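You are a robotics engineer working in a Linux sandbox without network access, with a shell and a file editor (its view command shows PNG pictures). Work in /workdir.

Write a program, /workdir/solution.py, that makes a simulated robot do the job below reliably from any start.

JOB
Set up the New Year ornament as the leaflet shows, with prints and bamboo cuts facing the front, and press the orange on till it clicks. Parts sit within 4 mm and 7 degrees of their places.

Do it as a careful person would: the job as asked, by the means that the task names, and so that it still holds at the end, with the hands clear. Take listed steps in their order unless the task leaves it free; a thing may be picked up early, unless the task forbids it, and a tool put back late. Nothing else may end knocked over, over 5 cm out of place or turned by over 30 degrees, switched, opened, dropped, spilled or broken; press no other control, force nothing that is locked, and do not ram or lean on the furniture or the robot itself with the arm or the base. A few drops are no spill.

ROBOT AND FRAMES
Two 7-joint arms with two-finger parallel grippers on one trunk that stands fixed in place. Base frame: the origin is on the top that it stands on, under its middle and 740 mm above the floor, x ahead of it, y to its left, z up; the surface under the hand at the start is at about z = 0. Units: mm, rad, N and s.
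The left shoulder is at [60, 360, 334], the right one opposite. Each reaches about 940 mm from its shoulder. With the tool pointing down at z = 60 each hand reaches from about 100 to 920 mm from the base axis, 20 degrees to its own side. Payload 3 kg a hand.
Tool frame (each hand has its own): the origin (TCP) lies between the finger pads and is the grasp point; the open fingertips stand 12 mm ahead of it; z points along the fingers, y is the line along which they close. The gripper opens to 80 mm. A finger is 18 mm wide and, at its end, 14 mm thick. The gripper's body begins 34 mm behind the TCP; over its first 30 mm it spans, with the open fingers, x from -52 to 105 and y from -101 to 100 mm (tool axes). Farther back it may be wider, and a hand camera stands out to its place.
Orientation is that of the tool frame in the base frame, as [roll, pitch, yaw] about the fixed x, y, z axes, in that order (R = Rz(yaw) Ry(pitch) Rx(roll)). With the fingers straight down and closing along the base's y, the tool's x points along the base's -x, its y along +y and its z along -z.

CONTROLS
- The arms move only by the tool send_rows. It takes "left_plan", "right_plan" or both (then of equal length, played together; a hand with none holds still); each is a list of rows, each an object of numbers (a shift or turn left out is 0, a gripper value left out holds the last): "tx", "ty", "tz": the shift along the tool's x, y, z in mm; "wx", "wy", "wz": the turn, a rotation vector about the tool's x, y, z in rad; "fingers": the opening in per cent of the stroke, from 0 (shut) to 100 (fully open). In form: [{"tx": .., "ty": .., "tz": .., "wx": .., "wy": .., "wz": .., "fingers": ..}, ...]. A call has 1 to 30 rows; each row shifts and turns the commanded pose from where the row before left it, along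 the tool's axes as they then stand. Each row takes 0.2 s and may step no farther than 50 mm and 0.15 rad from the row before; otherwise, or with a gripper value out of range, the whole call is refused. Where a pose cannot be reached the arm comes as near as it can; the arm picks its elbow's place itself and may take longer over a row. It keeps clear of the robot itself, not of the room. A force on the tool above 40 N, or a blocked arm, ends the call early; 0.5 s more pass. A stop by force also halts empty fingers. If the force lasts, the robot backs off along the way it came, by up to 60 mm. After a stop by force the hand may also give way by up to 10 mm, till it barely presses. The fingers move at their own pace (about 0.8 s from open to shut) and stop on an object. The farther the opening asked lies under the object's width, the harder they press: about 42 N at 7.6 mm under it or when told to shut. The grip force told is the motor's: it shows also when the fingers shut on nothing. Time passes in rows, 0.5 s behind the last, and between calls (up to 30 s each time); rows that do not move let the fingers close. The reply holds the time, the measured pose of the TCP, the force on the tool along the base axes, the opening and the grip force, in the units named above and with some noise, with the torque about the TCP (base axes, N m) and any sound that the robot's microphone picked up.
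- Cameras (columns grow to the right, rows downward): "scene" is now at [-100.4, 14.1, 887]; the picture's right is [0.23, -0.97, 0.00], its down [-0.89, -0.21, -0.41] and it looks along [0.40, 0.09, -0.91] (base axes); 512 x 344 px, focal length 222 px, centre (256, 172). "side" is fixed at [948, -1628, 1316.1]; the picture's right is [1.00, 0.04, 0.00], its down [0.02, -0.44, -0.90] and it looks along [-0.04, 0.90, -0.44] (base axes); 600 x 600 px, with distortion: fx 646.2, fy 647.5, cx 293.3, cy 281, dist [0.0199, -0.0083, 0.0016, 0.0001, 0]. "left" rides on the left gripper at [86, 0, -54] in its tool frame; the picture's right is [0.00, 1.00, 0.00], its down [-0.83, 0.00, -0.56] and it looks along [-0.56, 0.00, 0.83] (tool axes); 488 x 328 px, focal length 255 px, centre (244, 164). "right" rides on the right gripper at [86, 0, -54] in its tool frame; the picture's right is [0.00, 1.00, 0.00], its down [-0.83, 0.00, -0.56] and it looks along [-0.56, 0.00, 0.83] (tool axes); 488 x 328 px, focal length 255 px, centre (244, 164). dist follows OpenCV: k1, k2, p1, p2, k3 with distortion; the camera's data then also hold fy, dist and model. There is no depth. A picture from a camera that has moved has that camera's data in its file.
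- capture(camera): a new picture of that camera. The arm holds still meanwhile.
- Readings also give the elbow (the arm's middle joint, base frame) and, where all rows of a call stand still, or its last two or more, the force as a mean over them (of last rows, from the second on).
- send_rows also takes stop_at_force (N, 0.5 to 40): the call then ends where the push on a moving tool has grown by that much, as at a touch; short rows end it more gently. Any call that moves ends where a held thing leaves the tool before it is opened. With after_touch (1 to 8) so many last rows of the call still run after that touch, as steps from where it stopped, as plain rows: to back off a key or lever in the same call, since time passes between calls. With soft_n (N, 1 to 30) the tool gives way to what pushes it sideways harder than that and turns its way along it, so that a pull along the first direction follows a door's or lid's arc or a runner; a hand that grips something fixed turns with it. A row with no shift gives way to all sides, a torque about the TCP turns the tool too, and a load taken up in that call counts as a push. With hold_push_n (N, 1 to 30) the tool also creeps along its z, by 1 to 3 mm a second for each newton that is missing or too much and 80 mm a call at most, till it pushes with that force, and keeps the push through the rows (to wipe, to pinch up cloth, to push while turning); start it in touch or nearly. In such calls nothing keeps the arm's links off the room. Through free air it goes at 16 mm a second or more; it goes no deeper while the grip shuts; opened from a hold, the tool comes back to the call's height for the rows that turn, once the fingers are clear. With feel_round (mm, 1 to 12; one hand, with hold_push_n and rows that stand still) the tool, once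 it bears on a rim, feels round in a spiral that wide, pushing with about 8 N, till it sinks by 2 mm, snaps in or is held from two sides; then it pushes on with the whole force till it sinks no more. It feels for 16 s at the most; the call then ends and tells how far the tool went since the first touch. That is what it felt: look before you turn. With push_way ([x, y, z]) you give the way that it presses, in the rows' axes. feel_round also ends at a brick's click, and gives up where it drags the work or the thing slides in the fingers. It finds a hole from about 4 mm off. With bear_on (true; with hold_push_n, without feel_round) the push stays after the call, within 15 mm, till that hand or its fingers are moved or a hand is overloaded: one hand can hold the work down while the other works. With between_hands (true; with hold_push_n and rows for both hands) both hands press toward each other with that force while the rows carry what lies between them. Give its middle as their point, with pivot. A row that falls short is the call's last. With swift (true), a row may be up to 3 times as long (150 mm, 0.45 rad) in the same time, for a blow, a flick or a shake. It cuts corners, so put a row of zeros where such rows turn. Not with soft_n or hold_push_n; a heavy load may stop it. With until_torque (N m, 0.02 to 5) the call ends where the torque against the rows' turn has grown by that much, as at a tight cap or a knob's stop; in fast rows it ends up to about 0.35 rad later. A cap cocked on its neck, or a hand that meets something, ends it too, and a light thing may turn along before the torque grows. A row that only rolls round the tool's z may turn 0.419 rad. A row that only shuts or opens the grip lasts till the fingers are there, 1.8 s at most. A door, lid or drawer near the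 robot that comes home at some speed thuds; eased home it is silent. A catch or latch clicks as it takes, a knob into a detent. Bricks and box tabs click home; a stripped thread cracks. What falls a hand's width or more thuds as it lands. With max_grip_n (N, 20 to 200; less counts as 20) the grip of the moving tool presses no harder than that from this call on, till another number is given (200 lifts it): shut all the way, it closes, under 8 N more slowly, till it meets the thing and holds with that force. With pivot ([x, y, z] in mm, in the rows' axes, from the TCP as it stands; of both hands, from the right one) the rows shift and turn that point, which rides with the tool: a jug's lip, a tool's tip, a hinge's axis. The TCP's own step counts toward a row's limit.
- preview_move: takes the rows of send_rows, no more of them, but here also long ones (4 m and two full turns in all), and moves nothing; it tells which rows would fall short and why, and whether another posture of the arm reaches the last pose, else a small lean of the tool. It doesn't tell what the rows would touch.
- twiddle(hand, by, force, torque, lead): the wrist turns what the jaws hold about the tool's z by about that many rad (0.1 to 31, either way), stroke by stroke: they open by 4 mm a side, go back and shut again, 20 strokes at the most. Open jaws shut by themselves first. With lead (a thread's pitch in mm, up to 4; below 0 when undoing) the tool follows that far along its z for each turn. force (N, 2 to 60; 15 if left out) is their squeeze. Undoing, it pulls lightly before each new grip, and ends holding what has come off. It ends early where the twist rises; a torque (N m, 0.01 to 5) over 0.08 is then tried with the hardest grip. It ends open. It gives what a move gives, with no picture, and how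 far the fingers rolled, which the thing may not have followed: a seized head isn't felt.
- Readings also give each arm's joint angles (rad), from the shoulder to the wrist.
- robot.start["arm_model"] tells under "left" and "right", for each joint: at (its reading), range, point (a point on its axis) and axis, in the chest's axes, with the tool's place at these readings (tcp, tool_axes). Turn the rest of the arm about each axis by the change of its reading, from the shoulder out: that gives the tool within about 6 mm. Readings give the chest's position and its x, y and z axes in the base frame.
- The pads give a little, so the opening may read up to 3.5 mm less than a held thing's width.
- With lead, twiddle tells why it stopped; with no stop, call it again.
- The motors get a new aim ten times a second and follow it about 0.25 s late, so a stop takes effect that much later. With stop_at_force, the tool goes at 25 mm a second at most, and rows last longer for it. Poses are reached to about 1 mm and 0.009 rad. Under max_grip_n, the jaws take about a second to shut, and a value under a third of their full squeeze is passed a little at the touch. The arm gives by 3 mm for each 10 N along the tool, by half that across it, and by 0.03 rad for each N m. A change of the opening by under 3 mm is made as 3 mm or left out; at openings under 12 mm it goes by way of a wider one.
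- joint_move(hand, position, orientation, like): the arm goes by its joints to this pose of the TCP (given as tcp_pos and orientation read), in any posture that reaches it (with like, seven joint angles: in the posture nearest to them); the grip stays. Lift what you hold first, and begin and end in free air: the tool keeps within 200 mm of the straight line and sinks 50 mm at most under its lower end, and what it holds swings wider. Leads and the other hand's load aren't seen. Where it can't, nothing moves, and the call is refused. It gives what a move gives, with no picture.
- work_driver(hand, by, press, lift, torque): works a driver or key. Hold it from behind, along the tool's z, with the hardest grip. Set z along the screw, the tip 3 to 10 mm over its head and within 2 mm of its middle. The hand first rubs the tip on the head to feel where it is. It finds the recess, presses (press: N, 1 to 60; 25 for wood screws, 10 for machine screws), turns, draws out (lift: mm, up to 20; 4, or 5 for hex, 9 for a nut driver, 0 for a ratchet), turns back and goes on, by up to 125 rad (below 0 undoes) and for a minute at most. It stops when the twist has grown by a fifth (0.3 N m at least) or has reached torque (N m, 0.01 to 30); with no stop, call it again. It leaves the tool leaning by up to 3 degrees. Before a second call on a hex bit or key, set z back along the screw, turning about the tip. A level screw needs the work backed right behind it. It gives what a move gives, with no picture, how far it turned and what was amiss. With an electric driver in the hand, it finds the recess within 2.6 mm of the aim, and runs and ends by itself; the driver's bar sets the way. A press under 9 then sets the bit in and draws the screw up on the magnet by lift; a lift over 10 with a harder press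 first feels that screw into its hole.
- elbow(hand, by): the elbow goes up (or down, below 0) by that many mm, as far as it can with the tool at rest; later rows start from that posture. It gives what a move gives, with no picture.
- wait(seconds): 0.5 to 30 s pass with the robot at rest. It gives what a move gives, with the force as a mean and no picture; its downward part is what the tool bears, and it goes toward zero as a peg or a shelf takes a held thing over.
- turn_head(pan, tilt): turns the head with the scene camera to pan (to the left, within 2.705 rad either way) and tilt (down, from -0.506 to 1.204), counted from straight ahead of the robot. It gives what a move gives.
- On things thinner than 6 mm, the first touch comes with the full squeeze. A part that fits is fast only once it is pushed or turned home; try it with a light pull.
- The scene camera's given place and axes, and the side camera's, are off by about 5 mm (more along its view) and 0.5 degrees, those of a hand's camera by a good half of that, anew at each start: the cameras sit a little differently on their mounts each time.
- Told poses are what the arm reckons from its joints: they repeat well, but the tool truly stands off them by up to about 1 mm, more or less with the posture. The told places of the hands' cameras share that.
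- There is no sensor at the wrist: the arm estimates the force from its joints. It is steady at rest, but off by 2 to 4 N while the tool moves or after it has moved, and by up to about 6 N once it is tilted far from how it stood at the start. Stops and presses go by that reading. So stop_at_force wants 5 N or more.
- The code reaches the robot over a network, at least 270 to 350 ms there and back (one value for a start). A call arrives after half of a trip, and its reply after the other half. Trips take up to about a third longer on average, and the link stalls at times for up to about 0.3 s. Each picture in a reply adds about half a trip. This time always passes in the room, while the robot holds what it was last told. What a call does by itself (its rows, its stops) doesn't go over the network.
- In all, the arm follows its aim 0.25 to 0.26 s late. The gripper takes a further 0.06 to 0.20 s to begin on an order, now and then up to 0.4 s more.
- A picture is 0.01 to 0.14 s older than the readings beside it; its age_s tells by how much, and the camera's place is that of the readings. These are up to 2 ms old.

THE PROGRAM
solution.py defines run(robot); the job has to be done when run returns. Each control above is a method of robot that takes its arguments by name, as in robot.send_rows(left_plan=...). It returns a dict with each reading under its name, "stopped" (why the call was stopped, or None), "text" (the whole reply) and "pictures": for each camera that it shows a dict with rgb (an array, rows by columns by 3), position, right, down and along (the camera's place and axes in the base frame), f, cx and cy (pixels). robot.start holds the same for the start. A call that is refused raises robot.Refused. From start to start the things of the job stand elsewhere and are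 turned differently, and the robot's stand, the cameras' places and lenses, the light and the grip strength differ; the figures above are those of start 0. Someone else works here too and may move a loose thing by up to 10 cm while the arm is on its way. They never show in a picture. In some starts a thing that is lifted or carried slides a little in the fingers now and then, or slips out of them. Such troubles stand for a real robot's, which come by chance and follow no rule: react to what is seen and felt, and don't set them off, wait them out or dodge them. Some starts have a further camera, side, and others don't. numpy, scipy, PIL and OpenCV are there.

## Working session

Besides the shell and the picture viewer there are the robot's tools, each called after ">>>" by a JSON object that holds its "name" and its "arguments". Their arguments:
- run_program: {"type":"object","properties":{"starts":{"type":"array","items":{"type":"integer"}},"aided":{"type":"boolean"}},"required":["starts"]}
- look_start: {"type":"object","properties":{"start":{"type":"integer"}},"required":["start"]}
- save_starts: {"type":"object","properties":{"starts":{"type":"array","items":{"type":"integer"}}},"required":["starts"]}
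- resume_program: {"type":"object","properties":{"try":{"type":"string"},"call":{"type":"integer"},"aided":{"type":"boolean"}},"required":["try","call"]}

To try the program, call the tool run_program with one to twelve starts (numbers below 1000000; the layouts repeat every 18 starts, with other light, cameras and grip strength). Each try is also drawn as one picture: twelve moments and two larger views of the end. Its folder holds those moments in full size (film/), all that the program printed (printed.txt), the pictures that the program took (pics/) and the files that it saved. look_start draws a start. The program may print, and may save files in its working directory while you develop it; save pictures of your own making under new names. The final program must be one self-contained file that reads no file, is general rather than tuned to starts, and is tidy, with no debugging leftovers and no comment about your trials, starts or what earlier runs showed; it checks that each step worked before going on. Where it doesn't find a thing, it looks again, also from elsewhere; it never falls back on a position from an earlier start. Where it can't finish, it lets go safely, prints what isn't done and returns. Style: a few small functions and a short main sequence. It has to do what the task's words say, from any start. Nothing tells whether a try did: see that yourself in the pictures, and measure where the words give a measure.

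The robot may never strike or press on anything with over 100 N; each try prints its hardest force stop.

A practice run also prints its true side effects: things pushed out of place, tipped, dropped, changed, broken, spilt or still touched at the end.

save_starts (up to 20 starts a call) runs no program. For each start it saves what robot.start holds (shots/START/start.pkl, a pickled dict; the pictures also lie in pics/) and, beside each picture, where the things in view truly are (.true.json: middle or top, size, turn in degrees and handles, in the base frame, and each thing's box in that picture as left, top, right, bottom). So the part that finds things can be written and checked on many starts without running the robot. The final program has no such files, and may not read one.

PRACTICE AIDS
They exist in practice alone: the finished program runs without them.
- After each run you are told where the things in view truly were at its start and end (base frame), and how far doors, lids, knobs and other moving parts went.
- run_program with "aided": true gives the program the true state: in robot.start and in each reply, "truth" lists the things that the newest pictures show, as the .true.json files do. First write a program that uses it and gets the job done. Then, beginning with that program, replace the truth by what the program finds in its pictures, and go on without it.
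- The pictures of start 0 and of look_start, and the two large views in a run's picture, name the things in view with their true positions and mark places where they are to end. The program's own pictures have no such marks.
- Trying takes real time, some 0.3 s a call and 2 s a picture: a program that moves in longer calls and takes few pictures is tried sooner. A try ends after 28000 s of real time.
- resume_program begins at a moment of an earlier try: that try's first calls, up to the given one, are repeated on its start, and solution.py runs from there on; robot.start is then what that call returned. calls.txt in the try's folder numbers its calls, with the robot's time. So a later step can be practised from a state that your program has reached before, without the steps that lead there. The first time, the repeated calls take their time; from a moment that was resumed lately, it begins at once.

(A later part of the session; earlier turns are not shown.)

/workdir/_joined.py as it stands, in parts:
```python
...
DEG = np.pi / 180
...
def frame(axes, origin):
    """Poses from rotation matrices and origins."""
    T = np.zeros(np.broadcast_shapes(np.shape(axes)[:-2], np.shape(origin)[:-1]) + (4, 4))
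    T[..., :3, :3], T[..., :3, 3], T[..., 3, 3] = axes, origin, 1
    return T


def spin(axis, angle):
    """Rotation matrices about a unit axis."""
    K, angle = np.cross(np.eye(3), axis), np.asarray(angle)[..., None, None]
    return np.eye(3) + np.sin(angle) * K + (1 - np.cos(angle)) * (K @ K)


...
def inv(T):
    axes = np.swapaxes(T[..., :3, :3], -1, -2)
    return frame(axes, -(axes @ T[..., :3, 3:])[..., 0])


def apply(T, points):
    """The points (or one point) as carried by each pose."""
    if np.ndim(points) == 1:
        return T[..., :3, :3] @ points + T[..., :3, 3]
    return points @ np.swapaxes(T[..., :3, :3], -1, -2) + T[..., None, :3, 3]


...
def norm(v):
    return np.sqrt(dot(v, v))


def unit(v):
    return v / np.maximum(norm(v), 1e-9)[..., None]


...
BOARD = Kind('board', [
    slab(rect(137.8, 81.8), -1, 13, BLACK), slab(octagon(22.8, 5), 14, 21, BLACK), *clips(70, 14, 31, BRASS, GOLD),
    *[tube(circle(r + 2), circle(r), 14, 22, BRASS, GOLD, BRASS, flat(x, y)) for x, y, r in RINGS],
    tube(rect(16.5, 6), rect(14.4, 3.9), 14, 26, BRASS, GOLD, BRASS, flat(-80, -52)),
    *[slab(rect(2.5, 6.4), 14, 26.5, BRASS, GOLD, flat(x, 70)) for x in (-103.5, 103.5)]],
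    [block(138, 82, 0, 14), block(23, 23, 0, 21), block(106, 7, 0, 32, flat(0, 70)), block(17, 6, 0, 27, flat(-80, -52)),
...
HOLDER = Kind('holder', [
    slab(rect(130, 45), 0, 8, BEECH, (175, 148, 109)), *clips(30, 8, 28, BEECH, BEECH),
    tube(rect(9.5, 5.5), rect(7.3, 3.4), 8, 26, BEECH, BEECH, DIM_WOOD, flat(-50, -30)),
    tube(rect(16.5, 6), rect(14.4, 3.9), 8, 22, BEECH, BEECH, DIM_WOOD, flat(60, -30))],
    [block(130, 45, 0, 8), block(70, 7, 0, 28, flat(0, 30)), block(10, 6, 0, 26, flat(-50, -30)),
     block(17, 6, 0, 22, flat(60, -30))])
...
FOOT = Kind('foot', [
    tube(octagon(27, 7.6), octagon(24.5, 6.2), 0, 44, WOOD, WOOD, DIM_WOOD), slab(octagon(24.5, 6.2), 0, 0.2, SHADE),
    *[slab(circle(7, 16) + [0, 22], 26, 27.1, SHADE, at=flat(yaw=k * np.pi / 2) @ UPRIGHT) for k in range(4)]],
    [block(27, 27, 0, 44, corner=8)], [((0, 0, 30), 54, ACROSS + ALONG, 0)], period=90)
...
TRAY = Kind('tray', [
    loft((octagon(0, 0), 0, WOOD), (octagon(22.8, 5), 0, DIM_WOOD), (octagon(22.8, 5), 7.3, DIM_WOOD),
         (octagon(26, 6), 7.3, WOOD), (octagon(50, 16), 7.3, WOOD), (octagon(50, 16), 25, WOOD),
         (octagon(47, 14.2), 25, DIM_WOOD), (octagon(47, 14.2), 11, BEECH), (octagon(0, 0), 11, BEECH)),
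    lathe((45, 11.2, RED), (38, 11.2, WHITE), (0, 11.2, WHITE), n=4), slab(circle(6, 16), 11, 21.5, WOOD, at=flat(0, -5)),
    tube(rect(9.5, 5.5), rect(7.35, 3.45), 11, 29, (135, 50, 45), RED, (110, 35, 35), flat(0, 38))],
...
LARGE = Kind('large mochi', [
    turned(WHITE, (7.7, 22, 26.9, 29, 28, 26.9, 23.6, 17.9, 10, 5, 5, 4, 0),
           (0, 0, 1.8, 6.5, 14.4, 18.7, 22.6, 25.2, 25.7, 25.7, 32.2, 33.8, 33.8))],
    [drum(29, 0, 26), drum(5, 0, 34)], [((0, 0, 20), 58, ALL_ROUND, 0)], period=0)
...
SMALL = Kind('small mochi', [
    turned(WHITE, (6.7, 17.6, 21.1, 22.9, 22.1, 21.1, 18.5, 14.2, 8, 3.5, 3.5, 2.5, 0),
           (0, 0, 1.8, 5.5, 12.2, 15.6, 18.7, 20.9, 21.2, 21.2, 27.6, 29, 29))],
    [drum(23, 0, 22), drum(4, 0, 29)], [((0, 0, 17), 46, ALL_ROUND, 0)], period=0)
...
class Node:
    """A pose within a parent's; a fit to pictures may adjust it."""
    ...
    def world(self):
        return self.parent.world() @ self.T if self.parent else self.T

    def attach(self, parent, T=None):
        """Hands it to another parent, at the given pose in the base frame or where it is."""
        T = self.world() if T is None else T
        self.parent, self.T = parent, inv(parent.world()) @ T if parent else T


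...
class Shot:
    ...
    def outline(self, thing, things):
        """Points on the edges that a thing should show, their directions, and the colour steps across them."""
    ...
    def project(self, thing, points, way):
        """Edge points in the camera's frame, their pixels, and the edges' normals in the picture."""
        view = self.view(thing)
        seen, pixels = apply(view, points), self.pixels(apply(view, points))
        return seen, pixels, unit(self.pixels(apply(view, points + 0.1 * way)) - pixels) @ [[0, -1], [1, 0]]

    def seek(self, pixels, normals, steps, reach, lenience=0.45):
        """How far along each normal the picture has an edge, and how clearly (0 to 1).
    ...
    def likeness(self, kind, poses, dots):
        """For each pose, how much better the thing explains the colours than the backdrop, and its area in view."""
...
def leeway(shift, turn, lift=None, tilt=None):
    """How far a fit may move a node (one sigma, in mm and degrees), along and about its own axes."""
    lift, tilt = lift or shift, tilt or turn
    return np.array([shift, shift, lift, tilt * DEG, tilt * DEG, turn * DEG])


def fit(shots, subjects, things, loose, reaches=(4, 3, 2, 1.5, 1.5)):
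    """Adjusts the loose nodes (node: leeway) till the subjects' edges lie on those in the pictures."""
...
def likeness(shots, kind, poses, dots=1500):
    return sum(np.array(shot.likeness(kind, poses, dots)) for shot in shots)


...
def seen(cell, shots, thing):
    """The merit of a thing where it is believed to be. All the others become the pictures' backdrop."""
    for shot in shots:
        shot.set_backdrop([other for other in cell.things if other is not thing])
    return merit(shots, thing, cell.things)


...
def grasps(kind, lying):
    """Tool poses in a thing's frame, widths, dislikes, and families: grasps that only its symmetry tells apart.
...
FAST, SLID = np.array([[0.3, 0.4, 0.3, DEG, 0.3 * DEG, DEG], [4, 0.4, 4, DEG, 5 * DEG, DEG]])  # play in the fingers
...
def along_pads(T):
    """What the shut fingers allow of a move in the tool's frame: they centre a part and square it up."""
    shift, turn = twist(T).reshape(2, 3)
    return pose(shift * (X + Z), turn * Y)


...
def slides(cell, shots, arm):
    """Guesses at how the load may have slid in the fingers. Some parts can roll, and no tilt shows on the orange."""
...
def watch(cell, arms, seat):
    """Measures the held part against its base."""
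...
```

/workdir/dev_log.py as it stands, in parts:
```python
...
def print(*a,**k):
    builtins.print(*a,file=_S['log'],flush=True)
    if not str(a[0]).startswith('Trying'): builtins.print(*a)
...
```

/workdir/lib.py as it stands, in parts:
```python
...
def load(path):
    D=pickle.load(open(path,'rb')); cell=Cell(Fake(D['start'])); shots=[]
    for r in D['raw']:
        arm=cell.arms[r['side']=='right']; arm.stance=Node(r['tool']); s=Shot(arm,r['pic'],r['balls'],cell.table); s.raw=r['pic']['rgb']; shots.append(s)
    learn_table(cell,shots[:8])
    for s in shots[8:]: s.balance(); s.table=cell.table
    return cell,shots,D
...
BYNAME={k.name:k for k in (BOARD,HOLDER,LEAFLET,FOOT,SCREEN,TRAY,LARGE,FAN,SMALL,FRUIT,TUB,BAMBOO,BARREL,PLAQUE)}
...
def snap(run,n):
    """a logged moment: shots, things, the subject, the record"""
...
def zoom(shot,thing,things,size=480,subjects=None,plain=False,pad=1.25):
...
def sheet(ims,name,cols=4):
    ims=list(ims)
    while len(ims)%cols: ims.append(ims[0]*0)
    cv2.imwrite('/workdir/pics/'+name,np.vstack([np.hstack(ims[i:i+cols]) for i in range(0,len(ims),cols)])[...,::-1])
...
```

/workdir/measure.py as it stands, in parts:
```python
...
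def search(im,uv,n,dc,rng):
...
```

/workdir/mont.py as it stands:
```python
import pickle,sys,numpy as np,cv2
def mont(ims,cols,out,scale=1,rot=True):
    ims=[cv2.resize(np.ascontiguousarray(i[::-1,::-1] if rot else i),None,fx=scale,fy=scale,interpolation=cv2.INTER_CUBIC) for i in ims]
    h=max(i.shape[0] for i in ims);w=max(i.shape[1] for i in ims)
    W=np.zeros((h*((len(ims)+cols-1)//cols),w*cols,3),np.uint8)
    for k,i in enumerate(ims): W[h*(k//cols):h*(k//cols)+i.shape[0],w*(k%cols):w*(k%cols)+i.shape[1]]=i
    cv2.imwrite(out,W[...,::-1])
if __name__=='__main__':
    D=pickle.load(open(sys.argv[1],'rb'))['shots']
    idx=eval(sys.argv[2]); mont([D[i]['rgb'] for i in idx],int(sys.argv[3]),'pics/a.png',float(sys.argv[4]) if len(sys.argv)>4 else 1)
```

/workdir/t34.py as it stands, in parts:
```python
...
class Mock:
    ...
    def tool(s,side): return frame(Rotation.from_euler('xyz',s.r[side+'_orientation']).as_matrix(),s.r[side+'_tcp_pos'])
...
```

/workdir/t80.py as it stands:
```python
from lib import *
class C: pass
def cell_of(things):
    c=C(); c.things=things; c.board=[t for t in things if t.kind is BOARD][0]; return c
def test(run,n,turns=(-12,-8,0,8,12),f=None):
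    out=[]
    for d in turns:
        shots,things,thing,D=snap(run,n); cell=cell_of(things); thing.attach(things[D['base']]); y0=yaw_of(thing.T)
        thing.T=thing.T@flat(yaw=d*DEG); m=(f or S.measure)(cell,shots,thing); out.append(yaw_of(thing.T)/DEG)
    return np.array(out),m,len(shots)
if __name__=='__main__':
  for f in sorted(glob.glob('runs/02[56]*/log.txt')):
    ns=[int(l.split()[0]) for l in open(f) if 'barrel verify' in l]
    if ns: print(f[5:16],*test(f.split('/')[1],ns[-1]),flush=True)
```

```bash
cd /workdir && cat > lg.py <<'E'
"""lg.py run pattern [from to]: compact log lines"""
import sys,re
a,b=(int(sys.argv[3]),int(sys.argv[4])) if len(sys.argv)>3 else (0,9999); n=0
for l in open(f'runs/{sys.argv[1]}/log.txt'):
    m=re.match(r'\s*(\d+) c',l); n=int(m[1]) if m else n
    if a<=n<=b and re.search(sys.argv[2],l) and 'survey' not in l and 'guesses' not in l and not l.startswith('Trying'):
        print(re.sub(r'\s+',' ',re.sub(r' t\d+ | merit|miss\s*$',' ',l)).replace('[ ','[').replace(' ]',']')[:140])
E
python lg.py 027_start95 'fan|TROUBLE|stopped|heard' 45 92; python lg.py 027_start107 'orange|TROUBLE|stopped|heard|press' 66 101;  python lg.py 027_start93 'screen|TROUBLE|stopped|heard' 16 34
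```

```text
 46 c323 fan take 1.35 l0.91/233 
 47 c326 fan take 1.35 l0.93/263 
 48 c329 fan take 1.27 l0.96/252 
 49 c330 fan gripped left 3.1 of 3.0 pitch 10 cost 5 
 50 c337 fan watch 0.25 l0.25/155 miss [4.2 42.9 5.6 0.7] slip [-0. -0. 0. 0. 0. 0.] 
 51 c351 fan watch 0.28 l0.33/274 r0.53/116 miss [9.8 41.6 3.2 1.3] slip [-3.7 0. -4. -0. -2.9 0.1] 
 52 c355 fan watch 0.36 l0.42/269 r0.34/117 miss [4.1 35.7 2.7 0.1] slip [-13.1 0. -2.9 -0. -0.4 0.2] 
 53 c359 fan watch -0.00 l0.16/193 r0.60/129 miss [3.1 22.2 1.3 2.4] slip [-13.1 0. -2.9 -0. -0.4 0.2] 
 54 c363 fan watch 0.61 l0.47/324 r0.63/149 miss [13.5 25. 1.9 1.1] slip [-3.1 0. -5.2 -0. 1.4 0.1] 
 55 c367 fan watch 0.73 l0.71/278 r0.71/164 miss [7.3 31.8 2.3 0.1] slip [8.4 0. -13.7 -0. -0.9 0.3] 
 stopped: send_rows stopped in row 6 (le d): the n the tool changed by as much as was asked; the c 
 56 c369 fan inserted True [-0.6 1. 2.] 
 57 c372 fan watch 0.63 l0.56/189 r0.69/158 miss [0.4 17.9 0.5 0.3] slip [8.4 0. -13.7 -0. -0.9 0.3] 
 58 c377 fan watch 0.68 l0.63/252 r0.56/156 miss [4. 20.8 2.7 0.4] slip [-0.3 0.1 -14.1 -0. 1.9 0.4] 
 59 c381 fan watch 0.72 l0.62/256 r0.45/161 miss [0.4 21.6 0.3 0.3] slip [-0.3 0.1 -14.1 -0. 1.9 0.4] 
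 stopped: send_rows stopped in row 7 (le d): the n the tool changed by as much as was asked; the c 
 60 c383 fan inserted True [0.6 0.4 1.] 
 61 c386 fan watch 0.67 l0.71/257 r0.42/147 miss [7. 21.7 2.4 0.5] slip [2.9 0.1 -19. -0. 4.2 0.4] 
 62 c391 fan watch 0.86 l0.76/249 r0.51/126 miss [1. 21.6 0.3 0.1] slip [2.9 0.1 -19. -0. 4.2 0.4] 
 stopped: send_rows stopped in row 16 (l nd): the on the tool changed by as much as was asked; the 
 63 c393 fan inserted True [1. -2.8 1.5] 
 64 c396 fan watch 0.64 l0.53/205 r0.56/120 miss [10.6 5.1 3.2 1.7] slip [2.9 0.1 -19.1 -0. 4.2 0.4] 
 65 c402 fan watch 0.76 l0.64/265 r0.51/126 miss [2.4 21.8 1.8 1.1] slip [2.9 0.1 -19.1 -0. 4.2 0.4] 
 66 c406 fan watch 0.56 l0.47/169 r0.40/121 miss [1. 21.9 0.7 0.] slip [2.9 0.1 -19.1 -0. 4.2 0.4] 
 stopped: send_rows stopped in row 11 (l nd): the on the tool changed by as much as was asked; the 
 67 c408 fan inserted True [1.7 -4.1 4.1] 
 68 c411 fan watch 0.66 l0.56/277 r0.58/121 miss [8.4 11.7 2.9 1.1] slip [2.9 0.1 -19.1 -0. 4.2 0.4] 
 69 c417 fan watch 0.79 l0.71/264 r0.53/116 miss [4.5 22.2 2.2 0.5] slip [2.9 0.1 -19.2 -0. 4.2 0.4] 
 70 c421 fan watch 0.71 l0.61/297 r0.56/123 miss [3.4 18.9 3.2 0.3] slip [0.9 0.1 -16.2 0. 7.3 0.5] 
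 71 c425 fan watch 0.79 l0.64/162 r0.59/102 miss [0.9 21. 0.2 0.3] slip [0.9 0.1 -16.2 0. 7.3 0.5] 
 stopped: send_rows stopped in row 5 (le d): the n the tool changed by as much as was asked; the c 
 72 c427 fan inserted True [-0.2 0.7 1.7] 
 73 c430 fan watch 0.86 l0.74/288 r0.48/100 miss [1.7 18.4 0.4 0.6] slip [0.9 0.1 -16.3 0. 7.3 0.5] 
 74 c435 fan watch 0.70 l0.47/176 r0.60/99 miss [1.4 21.4 0.5 0.4] slip [0.9 0.1 -16.3 0. 7.3 0.5] 
 75 c439 fan watch 0.79 l0.53/177 r0.59/100 miss [1.2 21.4 0.5 0.7] slip [1. 0.1 -16.3 0. 7.3 0.5] 
 stopped: send_rows stopped in row 5 (le d): the n the tool changed by as much as was asked; the c 
 76 c441 fan inserted True [1. 0.1 2.7] 
 77 c444 fan watch 0.73 l0.53/175 r0.61/106 miss [0.9 18.2 0.2 0.6] slip [1. 0.1 -16.3 0. 7.3 0.5] 
 78 c449 fan watch 0.85 l0.71/165 r0.57/101 miss [0.8 21.9 0.4 0.6] slip [1.4 0.1 -17. 0. 7.8 0.6] 
 stopped: send_rows stopped in row 8 (le d): the n the tool changed by as much as was asked; the c 
 79 c451 fan inserted True [-1.7 -1.6 4.2] 
 80 c454 fan watch 0.83 l0.64/279 r0.63/99 miss [3.3 17.2 0.9 0.6] slip [1.5 0.1 -17.1 0. 7.8 0.6] 
 81 c459 fan watch 0.85 l0.80/276 r0.54/99 miss [0.3 19.8 0. 0.5] slip [1.5 0.1 -17.1 0. 7.8 0.6] 
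 82 c463 fan watch 0.87 l0.79/292 r0.54/99 miss [2. 20.8 0.3 0.5] slip [4.3 0.1 -17.6 0. 7.5 0.6] 
 83 c467 fan watch 0.84 l0.79/284 r0.56/100 miss [0.5 20.6 0.4 0.7] slip [4.3 0.1 -17.6 0. 7.5 0.6] 
 84 c469 fan inserted False [-0.7 1.4 3.1] 
 85 c472 fan watch 0.77 l0.54/282 r0.67/91 miss [3.4 -0.3 0.6 0.6] slip [4.3 0.1 -17.7 0. 7.5 0.6] 
 TROUBLE the fan does not go into its place c473 
 86 c484 fan watch 0.80 l0.65/317 miss [1.5 57.7 0.2 0.6] slip [4.3 0.1 -17.7 0. 7.5 0.6] 
 87 c492 fan watch 0.81 l0.68/295 r0.70/119 miss [18.1 38. 12.4 0.3] slip [8.6 0.1 -14.4 -0.1 -4.9 0.7] 
 88 c496 fan watch 0.50 l0.44/183 r0.68/131 miss [0.8 38. 0.9 0.8] slip [8.6 0.1 -14.4 -0.1 -5. 0.7] 
 89 c500 fan watch 0.66 l0.51/265 r0.70/118 miss [1. 21.9 0.8 0.4] slip [8.6 0.1 -14.4 -0.1 -5. 0.7] 
 90 c502 fan inserted False [-0.6 0.6 0.7] 
 91 c505 fan watch 0.72 l0.61/287 r0.79/99 miss [0.5 0.8 0.6 0.2] slip [8.6 0.1 -14.5 -0.1 -5. 0.7] 
 92 c511 fan verify 1.24 l0.84/292 r0.80/211 miss [0.6 0.8 0.7 0.8] 
 66 c391 orange take 1.00 l0.59/87 
 67 c394 orange take 1.31 l0.90/136 
 68 c397 orange take 1.23 l0.79/180 
 69 c398 orange gripped left 29.3 of 30.0 pitch -10 cost 10 
 70 c405 orange watch 0.92 l1.00/61 miss [0.8 90.7 0.3 0.] slip [-0. 0. -0. 0. 0. 0.] 
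 71 c413 orange watch 0.81 l0.41/112 r0.00/5 miss [2.6 28.3 0.1 0.] slip [2.3 -0.4 -1.5 5.1 -0.3 29.3] 
 72 c417 orange watch 0.68 l0.27/132 r0.00/11 miss [0.4 11.8 0.2 0.] slip [2.2 -0.4 -1.5 5.1 -0.4 29.3] 
 stopped: send_rows stopped in row 5 (le d): the n the tool changed by as much as was asked; the c 
 73 c419 orange inserted True [0.5 0.2 -0.8] 
 74 c422 orange watch 0.64 l0.21/129 r0.10/10 miss [0.4 8.9 0.2 0.] slip [2.2 -0.4 -1.5 5.1 -0.4 29.3] 
 75 c427 orange watch 0.69 l0.27/132 r0.00/11 miss [0.4 11.9 0.2 0.] slip [2.2 -0.4 -1.5 5.1 -0.4 29.3] 
 stopped: send_rows stopped in row 5 (le d): the n the tool changed by as much as was asked; the c 
 76 c429 orange inserted True [0.7 -0.1 -0.6] 
 77 c432 orange watch 0.80 l0.40/101 r0.60/10 miss [0.6 1.5 0.5 0.] slip [3.3 -0.4 5.7 5. -0.7 29.4] 
 pressed [0.1 4.6 18.9] z 125.5 
 pressed [-1.4 6.9 31.6] z 121.7 
 pressed [0.6 6. 31.] z 121.6 
 78 c441 orange watch 0.37 l0.24/112 r0.31/13 miss [1.5 14.6 0.5 0.] slip [3.8 -0.4 2.5 5. -1. 29.4] 
 79 c445 orange watch 0.42 l0.17/109 r0.62/13 miss [0.5 14.4 0.8 0.] slip [4.1 -0.4 0.4 4.9 -1.3 29.3] 
 80 c449 orange watch 0.39 l0.19/108 r0.40/10 miss [0.6 11.7 0.4 0.] slip [4.2 -0.4 0.4 4.9 -1.3 29.3] 
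 81 c451 orange inserted False [0.2 -0.6 -0.5] 
 82 c454 orange watch 0.67 l0.47/104 r0.75/8 miss [5. 3.7 0.7 0.] slip [8.7 -0.4 -3.6 4.8 -1.6 29.2] 
 pressed [-1.9 4. 17.5] z 121.5 
 pressed [-0.7 6.4 29.3] z 121.3 
 pressed [-0.8 6. 29.6] z 121.3 
 stopped: send_rows stopped in row 2 (le d): the n the tool passed its limit at 45 N (the readings 
 TROUBLE the left hand was stopped in row 2 (left hand): the force on the tool passed its limit at 45 N (the readings are from after the sto
 83 c466 orange watch 0.63 l0.31/72 miss [6.3 95.9 0.3 0.] slip [1.5 -0.5 -7.3 6.5 -1.3 39.] 
 TROUBLE the hand has no room to set the orange there c466 
 TROUBLE the hand has no room to set the orange there c466 
 84 c468 orange set down at [360. 280. 9.] tilt 0 
 find orange 1.32 [-0.7 0.2 0.6 360.2 276.5 8.7] 
 examine orange 1.25 [-0.9 -0.2 0.5 361.5 281.4 8.6] 
 85 c498 orange found again 
 86 c503 orange take 1.35 r1.00/84 
 87 c506 orange take 1.37 r1.00/103 
 88 c509 orange take 1.00 r0.81/129 
 89 c510 orange gripped right 29.3 of 30.0 pitch 50 cost 4 
 90 c516 orange set down at [360. 280. 0.] tilt 0 
 stopped: send_rows stopped in row 20 (r and): th on the tool changed by as much as was asked; the 
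 find orange 1.31 [0.6 0.3 0.8 353.7 282.5 3.] 
 examine orange 1.32 [-0. 0. 1. 360.3 286.1 -0.] 
 91 c535 orange found again 
 92 c539 orange take 1.32 r0.94/99 
 93 c542 orange take 1.30 r0.89/137 
 94 c545 orange take 0.60 r0.66/93 
 95 c546 orange gripped right 29.3 of 30.0 pitch -30 cost 9 
 REFUSED right from [1.52, 0.39, -0.38, 2.07, 1.73, -0.09, -1.4] to [1.49, 0.11, -0.39, 2.28, 2.55, -0.35, -2.14] other [-1.5, -0.4, -0.0, 1
 96 c554 orange watch 1.25 r0.90/73 miss [1.6 90. 0.1 0.] slip [0. 0. 0. 0. 0. 0.] 
 97 c562 orange watch 1.25 r0.81/80 l1.00/24 miss [1.6 27.5 0.1 0.] slip [-1.5 0. 0.9 0. 0. -0.] 
 98 c566 orange watch 1.21 r0.75/80 l1.00/24 miss [0.6 12.1 0.1 0.] slip [-1.5 0. 0.9 0. 0. -0.] 
 99 c568 orange inserted False [0.8 0.3 5.4] 
100 c571 orange watch 1.21 r0.79/78 l0.87/23 miss [0.3 1.3 0.1 0.] slip [-1.5 0. 0.9 0. 0. -0.] 
 heard: snap 
 pressed [1.4 -0.4 20.] snap z 126.4 
101 c579 orange verify 1.01 r0.40/90 l0.89/47 miss [0.6 -0.2 0.5 0.] 
 17 c158 screen take 1.37 r0.91/402 
 18 c161 screen take 1.15 r0.88/432 
 19 c164 screen take 1.07 r0.86/488 
 20 c165 screen gripped right 4.0 of 4.0 pitch 10 cost 3 
 21 c170 screen watch 1.09 r0.96/112 miss [0.5 103.6 0.4 0.1] slip [0. 0. -0. 0. 0. 0.] 
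 22 c176 screen watch 0.65 r0.86/79 l0.98/88 miss [0.8 38.7 0.3 0.1] slip [0.2 0. -0.3 0. 0.1 -0.] 
 23 c180 screen watch 0.80 r0.95/80 l1.00/73 miss [1. 21.5 0.4 0.1] slip [0.2 0. -0.5 0. 0.2 -0.] 
 24 c182 screen inserted False [1.9 0. 2.2] 
 25 c185 screen watch 0.82 r1.00/23 l0.99/78 miss [0.2 1.1 0.1 0.1] slip [0.3 0. -0.7 0. 0.2 -0.] 
 26 c191 screen verify 0.89 r0.90/115 l1.00/89 miss [1.4 0.2 0.2 0.] 
 TROUBLE joint_move was refused: it found no way there; nothing moved c205 
```

```bash
cd /workdir && export OMP_NUM_THREADS=1 OPENBLAS_NUM_THREADS=1 && cat > t90.py <<'E'
from lib import *
ims=[]
for arg in sys.argv[1:]:
  run,ns=arg.split(':')
  for n in ns.split(','):
    shots,things,thing,D=snap(run,int(n.rstrip('pa')))
    for s in shots[:1 if 'a' in n else 2]:
        print(n,s.arm.side,s.arm.gain,s.rec['width'])
        ims+= [zoom(s,thing,things,size=360,pad=1.8 if thing.shape.radius<40 else 1.2,plain=p) for p in ((True,False) if 'p' in n else (False,))]
sheet(ims,'a.png',4)
E
python t90.py 027_start95:49,50p,55,91 027_start107:70,71p
```

```text
Traceback (most recent call last):
  File "/workdir/t90.py", line 6, in <module>
    shots,things,thing,D=snap(run,int(n.rstrip('pa')))
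                         ~~~~^^^^^^^^^^^^^^^^^^^^^^^^^
  File "/workdir/lib.py", line 43, in snap
    D=pickle.load(open(glob.glob(f'/workdir/runs/{run}')[0]+'/s%03d.pkl'%n,'rb')); shots=[]
                  ~~~~^^^^^^^^^^^^^^^^^^^^^^^^^^^^^^^^^^^^^^^^^^^^^^^^^^^^^^^^^^
FileNotFoundError: [Errno 2] No such file or directory: '/workdir/runs/027_start95/s049.pkl'
```

View /workdir/pics/a.png

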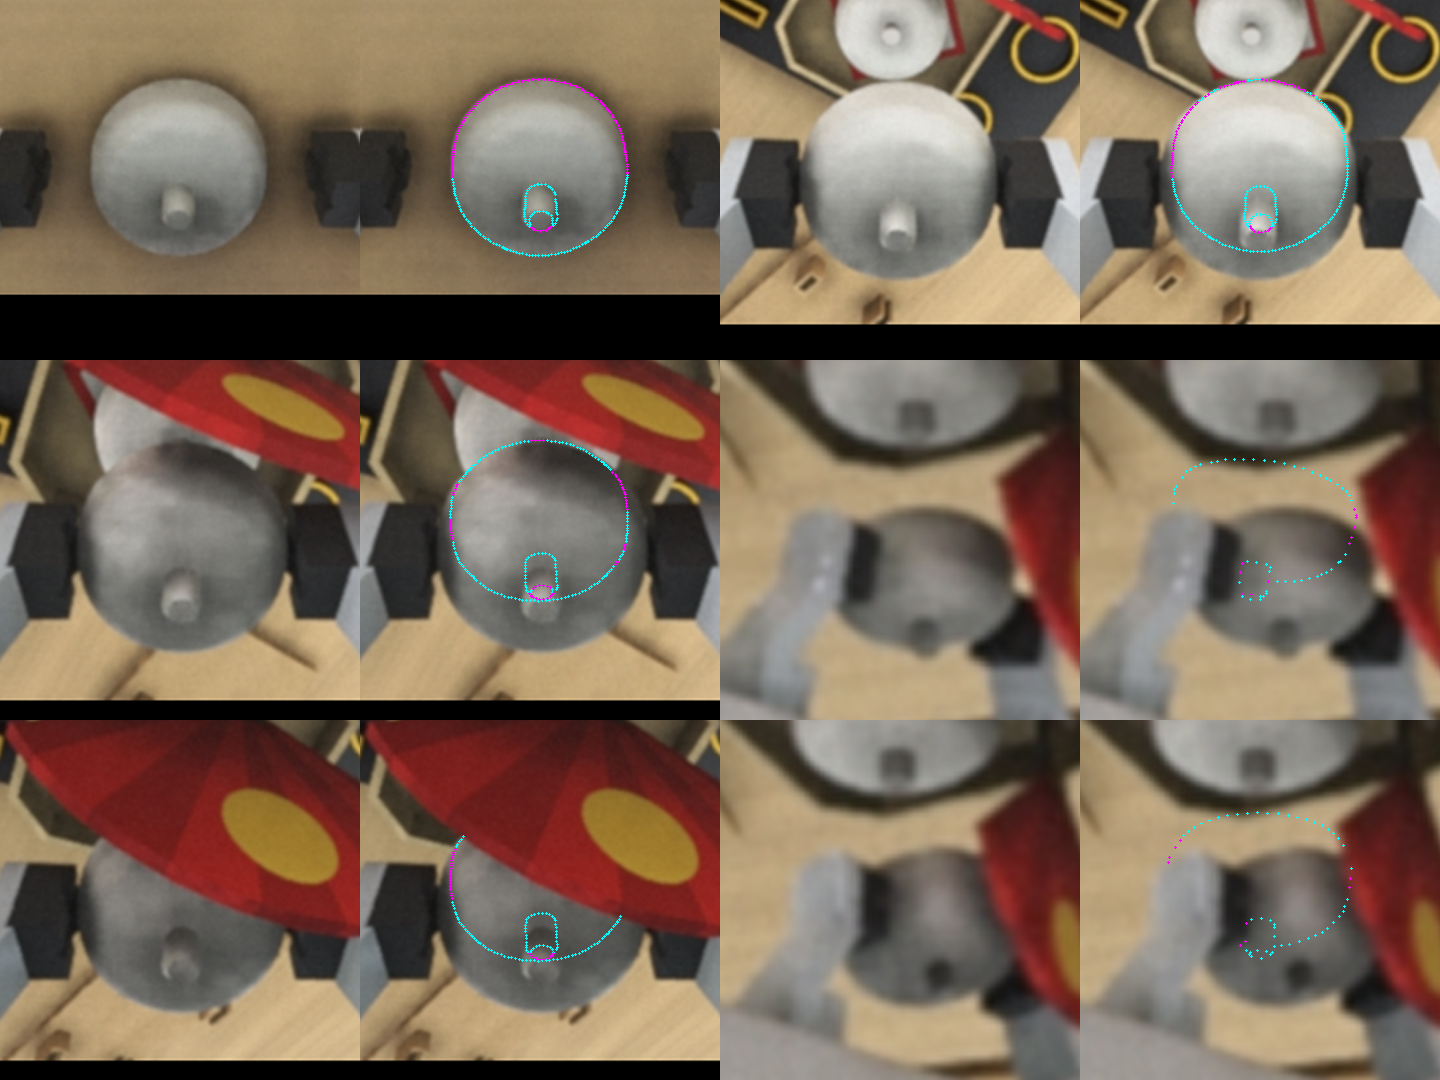

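```bash
cd /workdir && export OMP_NUM_THREADS=1 OPENBLAS_NUM_THREADS=1 && python t90.py 027_start95:48,50p,55,91 027_start107:70,71p
```

```text
48 left [0.81 0.82 0.83] 25.4
50p left [0.81 0.82 0.83] 3.1
55 left [0.81 0.82 0.83] 3.1
55 right [0.7  0.75 0.79] 69.0
91 left [0.81 0.82 0.83] 3.1
91 right [0.7  0.75 0.79] 69.0
70 left [0.98 1.02 1.07] 29.3
71p left [0.98 1.02 1.07] 29.3
71p right [1.15 1.13 1.14] 51.7
```

View /workdir/pics/a.png

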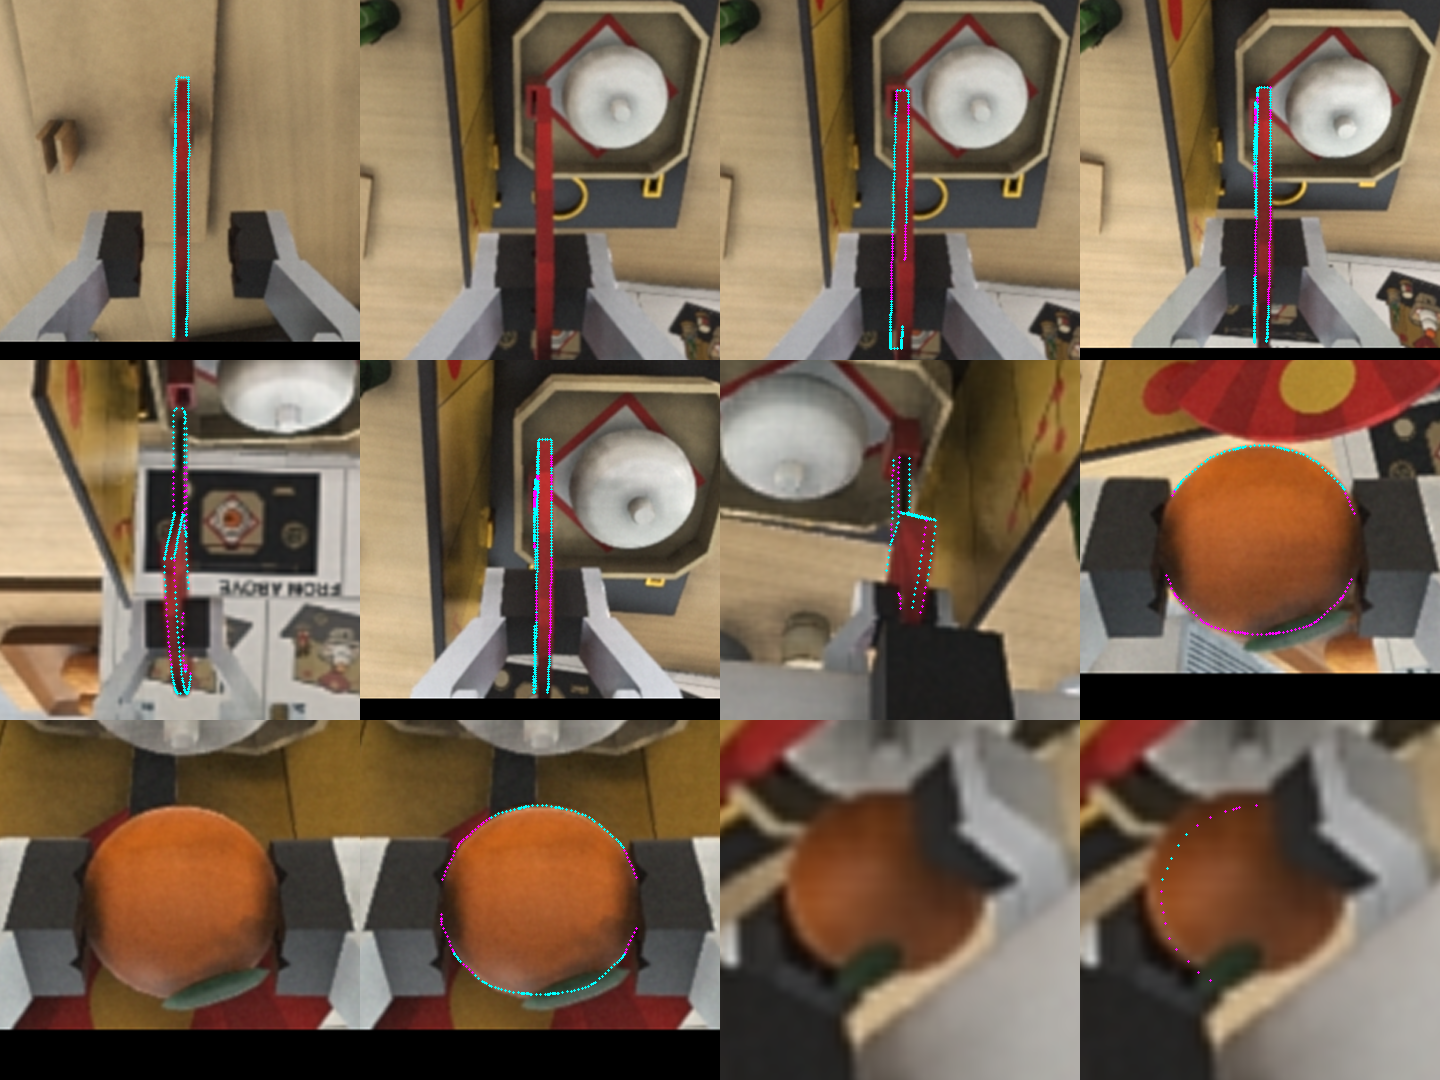

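```bash
cd /workdir && export OMP_NUM_THREADS=1 OPENBLAS_NUM_THREADS=1 && cat > t92.py <<'E'
"""index of holds: per hold the take snapshot and watch snapshots"""
from lib import *
import re
NAMES={'lacquer board':'board','offering stand foot':'foot','offering tray':'tray','straw tub':'tub','bamboo bundle':'bamboo','sake barrel':'barrel','gold screen':'screen','red fan':'fan','greeting plaque':'plaque','toy orange':'orange','ornament holder':'holder'}
def raw(run,n): return pickle.load(open(f'runs/{run}/s{n:03d}.pkl','rb'))
def holds(pattern):
    for f in sorted(glob.glob(f'runs/{pattern}/log.txt')):
        run=f.split('/')[1]; cur=None; take=None
        for l in open(f):
            m=re.match(r'\s*(\d+) c\d+ t\d+ (.*?) (take|gripped|watch|verify|inserted|set down|held)',l)
            if not m: continue
            n,name,what=int(m[1]),m[2],m[3]
            if what=='take': take=n
            if what=='gripped':
                if cur: yield cur
                cur=dict(run=run,name=name,take=take,watch=[],touch=None,verify=None,pitch=re.search(r'pitch (\S+)',l),held=None); cur['pitch']=cur['pitch'] and int(cur['pitch'][1])
            if not cur or name!=cur['name']: continue
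            if what=='held': cur['held']=n
            if what=='watch': cur['watch'].append(n)
            if what=='inserted' and cur['touch'] is None: cur['touch']=n
            if what=='verify': cur['verify']=n
        if cur: yield cur
def true_centre(D):
    name,T=D['things'][D['thing']]; c=apply(T,BYNAME[name].shape.middle)
    u=[u for u in D['truth'] if NAMES.get(u['name'],u['name'])==name]
    return np.array(min(u,key=lambda u:norm(u['centre']-c))['centre'],float) if u else None
if __name__=='__main__':
    H=[h for h in holds('02[0-7]*') if h['watch']]
    print(len(H))
    for h in H:
        if h['run']<'025':
            D0=raw(h['run'],h['take']); c0=true_centre(D0); p0=apply(inv(D0['shots'][0]['tool']),c0); out=[]
            for n in h['watch']:
                if h['touch'] and n>h['touch']: break
                D=raw(h['run'],n); tool=D['shots'][0]['tool']; up=unit(tool[2,:3]*(X+Z)); d=apply(inv(tool),true_centre(D))-p0
                out.append((d@np.cross(Y,up),-d@up))
            out=np.array(out)
            if 2.2<abs(out).max()<30: print(h['run'],h['name'],h['pitch'],out.round(0).astype(int).tolist()[:4])
    for name in ('fan','screen'):
        r={}
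        for h in H:
            if h['name']==name and len(h['watch'])>1 and h['run']>'023':
                D=raw(h['run'],h['watch'][1]); T=D['things'][D['thing']][1]
                if len(D['shots'])>1: s=D['shots'][1]; w=unit((s['stance']@s['mount'])[:3,3]-apply(T,BYNAME[name].shape.middle))@T[:3,1]
                else: w=0
                r.setdefault(int(h['run'].split('start')[1])%18,[]).append(round(float(w),1))
        print(name,sorted(r.items()))
E
python t92.py
```

```text
747
020_start4 tray 0 [[-1, -28], [-1, -28]]
020_start4 tub -30 [[1, -29], [2, -29], [3, -28]]
021_start10 tray 10 [[-1, 5], [-1, 4], [-1, 5]]
023_start13 tray 0 [[0, 7]]
023_start13 small mochi -20 [[-1, 1], [-2, 1], [-2, 1]]
023_start2 tray 0 [[-2, 7], [-2, 8], [-1, 8]]
fan [(0, [-0.9, -0.9, -0.9, -0.9]), (1, [-0.6, -0.3]), (2, [-0.7, -0.7, -0.1]), (3, [-0.9, -0.9, -0.9]), (4, [-0.9, -0.9]), (5, [-0.6, -0.6, -0.0]), (6, [-0.8, -0.5]), (7, [-0.8, -0.8, -0.8]), (8, [-0.9, -0.2]), (9, [-0.2, -0.2]), (10, [-0.9, -0.9]), (11, [-0.7, -0.7, -0.4]), (12, [-0.8, -0.8, -0.8, -0.8]), (13, [-0.7, -0.5]), (14, [-0.9, -0.9, -0.4, -0.4]), (15, [-0.7, -0.5]), (16, [-0.9, -0.9]), (17, [-0.7, -0.1, -0.1])]
screen [(0, [-0.9, -0.9, -0.9, -0.7]), (1, [-0.6, -0.3]), (2, [-0.7, -0.8, 0.5]), (3, [0.9, 0.8, 0.8]), (4, [-0.7, -0.5]), (5, [0.9, 0.9, 0.9]), (6, [-0.7, -0.7]), (7, [-0.8, -0.8, -0.8]), (8, [-0.2, 0.7]), (9, [-0.8, -0.8]), (10, [-0.9, -0.8]), (11, [0.9, 0.9, 0.9]), (12, [0.9, 0.9, 0.9, 0.9]), (13, [-0.5, -0.2]), (14, [0.7, 0.8, -0.4, -0.4]), (15, [-0.5, -0.7]), (16, [-0.9, -0.9]), (17, [-0.8, -0.8, -0.9])]
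```

```bash
cd /workdir && export OMP_NUM_THREADS=1 OPENBLAS_NUM_THREADS=1 && cat > t93.py <<'E'
"""replays watch() on logged pictures, from the pose as gripped or from one that is off by a slide"""
from t92 import *
from t80 import cell_of
def as_gripped(h):
    D=raw(h['run'],h['take']); name,T=D['things'][D['thing']]; tool=D['shots'][0]['tool']; K=BYNAME[name]
    H=grasps(K,False)[0]; rel=inv(T)@tool; k=(norm(H[:,:3,3]-rel[:3,3])+30*norm((H[:,:3,:3]-rel[:3,:3]).reshape(-1,9))).argmin()
    return along_pads(inv(tool)@T@H[k])@inv(H[k])
def stage(run,n,T):
    shots,things,thing,D=snap(run,n); cell=cell_of(things); base=things[D['base']]
    if base.kind not in (BOARD,HOLDER):
        chain=[k for k in (BOARD,FOOT,TRAY,LARGE,SMALL)]; chain=chain[:chain.index(base.kind)] if base.kind in chain else [BOARD]
        ts=[[t for t in things if t.kind is k][0] for k in chain]+[base]
        for a,b in zip(ts,ts[1:]): b.attach(a)
    arm=shots[0].arm; arm.tool=shots[0].rec['tool']; arm.slip=Node(np.eye(4),arm.stance); arm.load=thing; thing.parent=arm.slip; thing.T=T
    return cell,shots,thing,base,arm
def features(shots,thing,things):
    out=[]
    for s in shots:
        p,w,st=s.outline(thing,things); (score,),(area,)=s.likeness(thing.kind,thing.world()[None],1500); f=dict(score=score,area=area,n=len(p))
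        if len(p):
            seen_,px,nm=s.project(thing,p,w); f.update(depth=np.float32(seen_[:,2]),size=np.float32(norm(st)),nx=np.float32(nm[:,0]))
            for len_ in (0,.45): f[len_]=np.float32(s.seek(px,nm,st,1.5,lenience=len_))
        out.append(f)
    return out
def trial(run,n,T,true):
    cell,shots,thing,base,arm=stage(run,n,T); guesses=[(thing.T,{arm.slip:FAST}),*slides(cell,shots,arm)]
    common={shot.stance:leeway(0.7,0.1) for shot in shots}|{base:leeway(0.3,0.3,0.01,0.01)}; common[base.chain()[0]]=leeway(1.5,0.7,0.01,0.01)
    seen(cell,shots,thing); before={node:node.T for node in [*common,*thing.chain()]}; out=[]
    for G,loose in guesses:
        for node in before: node.T=G if node is thing else before[node]
        fit(shots,[thing,*base.chain()],cell.things,common|loose,(6,4,3,2,1.5,1.5))
        out.append(dict(T=arm.slip.T@thing.T,f=features(shots,thing,cell.things)))
    return dict(run=run,n=n,name=thing.name,start=T,true=true,up=unit(arm.tool[2,:3]*(X+Z)),cands=out)
if __name__=='__main__':
    k=int(sys.argv[1]); rng=np.random.default_rng(k); R=[]; t0=time.time()
    H=[h for h in holds('02[5-7]*') if len(h['watch'])>2][::-1][k::2]
    for h in H:
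        if h['name'] in ('foot','tub','bamboo','tray') and rng.random()<.6: continue
        T=as_gripped(h); up=unit(raw(h['run'],h['watch'][0])['shots'][0]['tool'][2,:3]*(X+Z))
        for j,n in enumerate([h['watch'][0],h['watch'][rng.integers(1,3)]]):
            move=frame(spin(Y,rng.normal(0,2)*DEG*(h['name']!='orange')),rng.normal(0,3)*np.cross(Y,up)-rng.uniform(3,11)*up)
            for slid in (0,1): R.append(dict(trial(h['run'],n,inv(move)@T if slid else T,T),slid=slid,first=j==0))
        pickle.dump(R,open(f'cands{k}.tmp','wb')); os.replace(f'cands{k}.tmp',f'cands{k}.pkl'); print(h['run'],h['name'],len(R),'%.0f'%(time.time()-t0),flush=True)
E
for k in 0 1; do nohup python t93.py $k > c$k.log 2>&1 & done; sleep 120; tail -n 3 c0.log c1.log
```

```text
==> c0.log <==
027_start94 foot 84 105
027_start93 barrel 88 109
027_start93 small mochi 92 116

==> c1.log <==
027_start93 fan 88 109
027_start93 tray 92 114
027_start93 foot 96 119
```

```bash
cd /workdir && export OMP_NUM_THREADS=1 OPENBLAS_NUM_THREADS=1 && cat > t94.py <<'E'
from t92 import *
import collections
R=[r for k in (0,1) for r in pickle.load(open(f'cands{k}.pkl','rb'))]
def err(r,T): return norm((T[:3,3]-r['true'][:3,3])*[1,0,1])
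def sup(fs,len_=0,strong=True,near=0,thr=.2,tol=1):
    a=b=0
    for f in fs:
        if f['n']:
            m=(f['depth']>near)&((f['size']>45) if strong==True else ~(f['size']<=45) if strong=='nan' else True); o,w=f[len_]
            a+=((abs(o)<tol)&(w>thr)&m).sum(); b+=m.sum()
    return a,b
def col(fs,cap=2): return min(sum(f['score'] for f in fs)/(sum(f['area'] for f in fs)+50),cap)/4
def old(fs,r): a,b=sup(fs); return a/(b+15)+col(fs)
def score(fn,bar,rs):
    out=[]
    for r in rs:
        m=np.array([fn(c['f'],r) for c in r['cands']]); m-=np.array([0]+[bar(r,c['T']) if callable(bar) else bar for c in r['cands'][1:]])
        out.append(err(r,r['cands'][m.argmax()]['T']))
    return np.array(out)
NS=['screen','fan','plaque','large mochi','small mochi','orange','barrel','tub','bamboo','tray','foot']
def table(label,fn,bar,rs=None):
    rs=rs or R; e=score(fn,bar,rs); s=''
    for slid in (0,1):
        for first in (True,False):
            m=np.array([r['slid']==slid and r['first']==first for r in rs]); nm=np.array([r['name'] for r in rs])
            s+=' | '+' '.join('%2d'%(e[m&(nm==n)]>2).sum() for n in NS[:7])+' %2d'%(e[m&np.isin(nm,NS[7:])]>2).sum()
    print('%-14s'%label,s); return e
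if __name__=='__main__':
    print(len(R),collections.Counter(r['name'] for r in R[::4]))
    table('first',old,9); table('old',old,.1); table('old .2',old,.2); table('old .3',old,.3)
    table('oracle',lambda fs,r:-err(r,[c for c in r['cands'] if c['f'] is fs][0]['T']),0)
E
sleep 560; tail -qn 1 c0.log c1.log
```

```text
025_start69 screen 532 684
025_start69 plaque 544 686
```

```bash
cd /workdir && export OMP_NUM_THREADS=1 OPENBLAS_NUM_THREADS=1 && while pgrep -f t93.py >/dev/null; do sleep 5; done; python t94.py
```

```text
1368 Counter({'large mochi': 37, 'orange': 36, 'fan': 36, 'small mochi': 36, 'screen': 36, 'bamboo': 32, 'barrel': 32, 'plaque': 31, 'tub': 31, 'tray': 19, 'foot': 16})
first           |  0  0  0  0  0  0  0  0 |  0  0  0  0  0  0  0  1 | 36 36 31 37 36 36 32 98 | 36 36 31 37 36 36 32 97
old             | 27  5  2  2  3  6  1  4 |  2  1  2  1  0  3  0  4 | 35 36  8  5  3 17  3  6 |  2 10 13  1  3 20  2  4
old .2          | 21  2  2  1  0  5  1  3 |  1  1  1  1  0  1  0  3 | 35 36  8  5  4 17  4  7 |  6 11 15  1  3 20  2  4
old .3          | 13  1  1  1  0  0  1  3 |  1  1  1  1  0  0  0  3 | 35 36 11  5  5 18  4 10 | 10 17 17  3  8 20  4  6
oracle          |  0  0  0  0  0  0  0  0 |  0  0  0  0  0  0  0  1 | 18 34  7  1  1 13  1  4 |  1  4  8  1  2 17  1  3
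```

```bash
cd /workdir && export OMP_NUM_THREADS=1 OPENBLAS_NUM_THREADS=1 && cat > t95.py <<'E'
from t94 import *
from t93 import stage
name=sys.argv[1]; ims=[]
rs=[r for r in R if r['name']==name and not r['slid'] and not r['first']]
print('free fit from truth:',' '.join('%.0f,%.0f'%tuple((r['cands'][1]['T']-r['true'])[[0,2],3]) for r in rs))
for r in rs[int(sys.argv[2]):][:12]:
    cell,shots,thing,base,arm=stage(r['run'],r['n'],r['true'])
    ims+=[zoom(s,thing,cell.things,size=240,pad=float(sys.argv[3])) for s in (shots+shots)[:2]]
sheet(ims,'a.png',6)
E
python t95.py orange 0 1.4
```

```text
free fit from truth: 2,-1 2,-2 1,-1 0,-1 2,-1 0,-1 -0,-0 -1,-0 3,-2 3,-2 2,-2 3,-2 2,-2 -0,1 3,-2 1,-1 -0,2 2,-1 3,-2 -1,-1 1,-1 -0,0 2,-1 2,-1 3,-2 0,-1 -0,-1 2,-2 1,-1 3,-2 3,-1 2,-1 2,-1 3,-2 2,-2 3,-2
```

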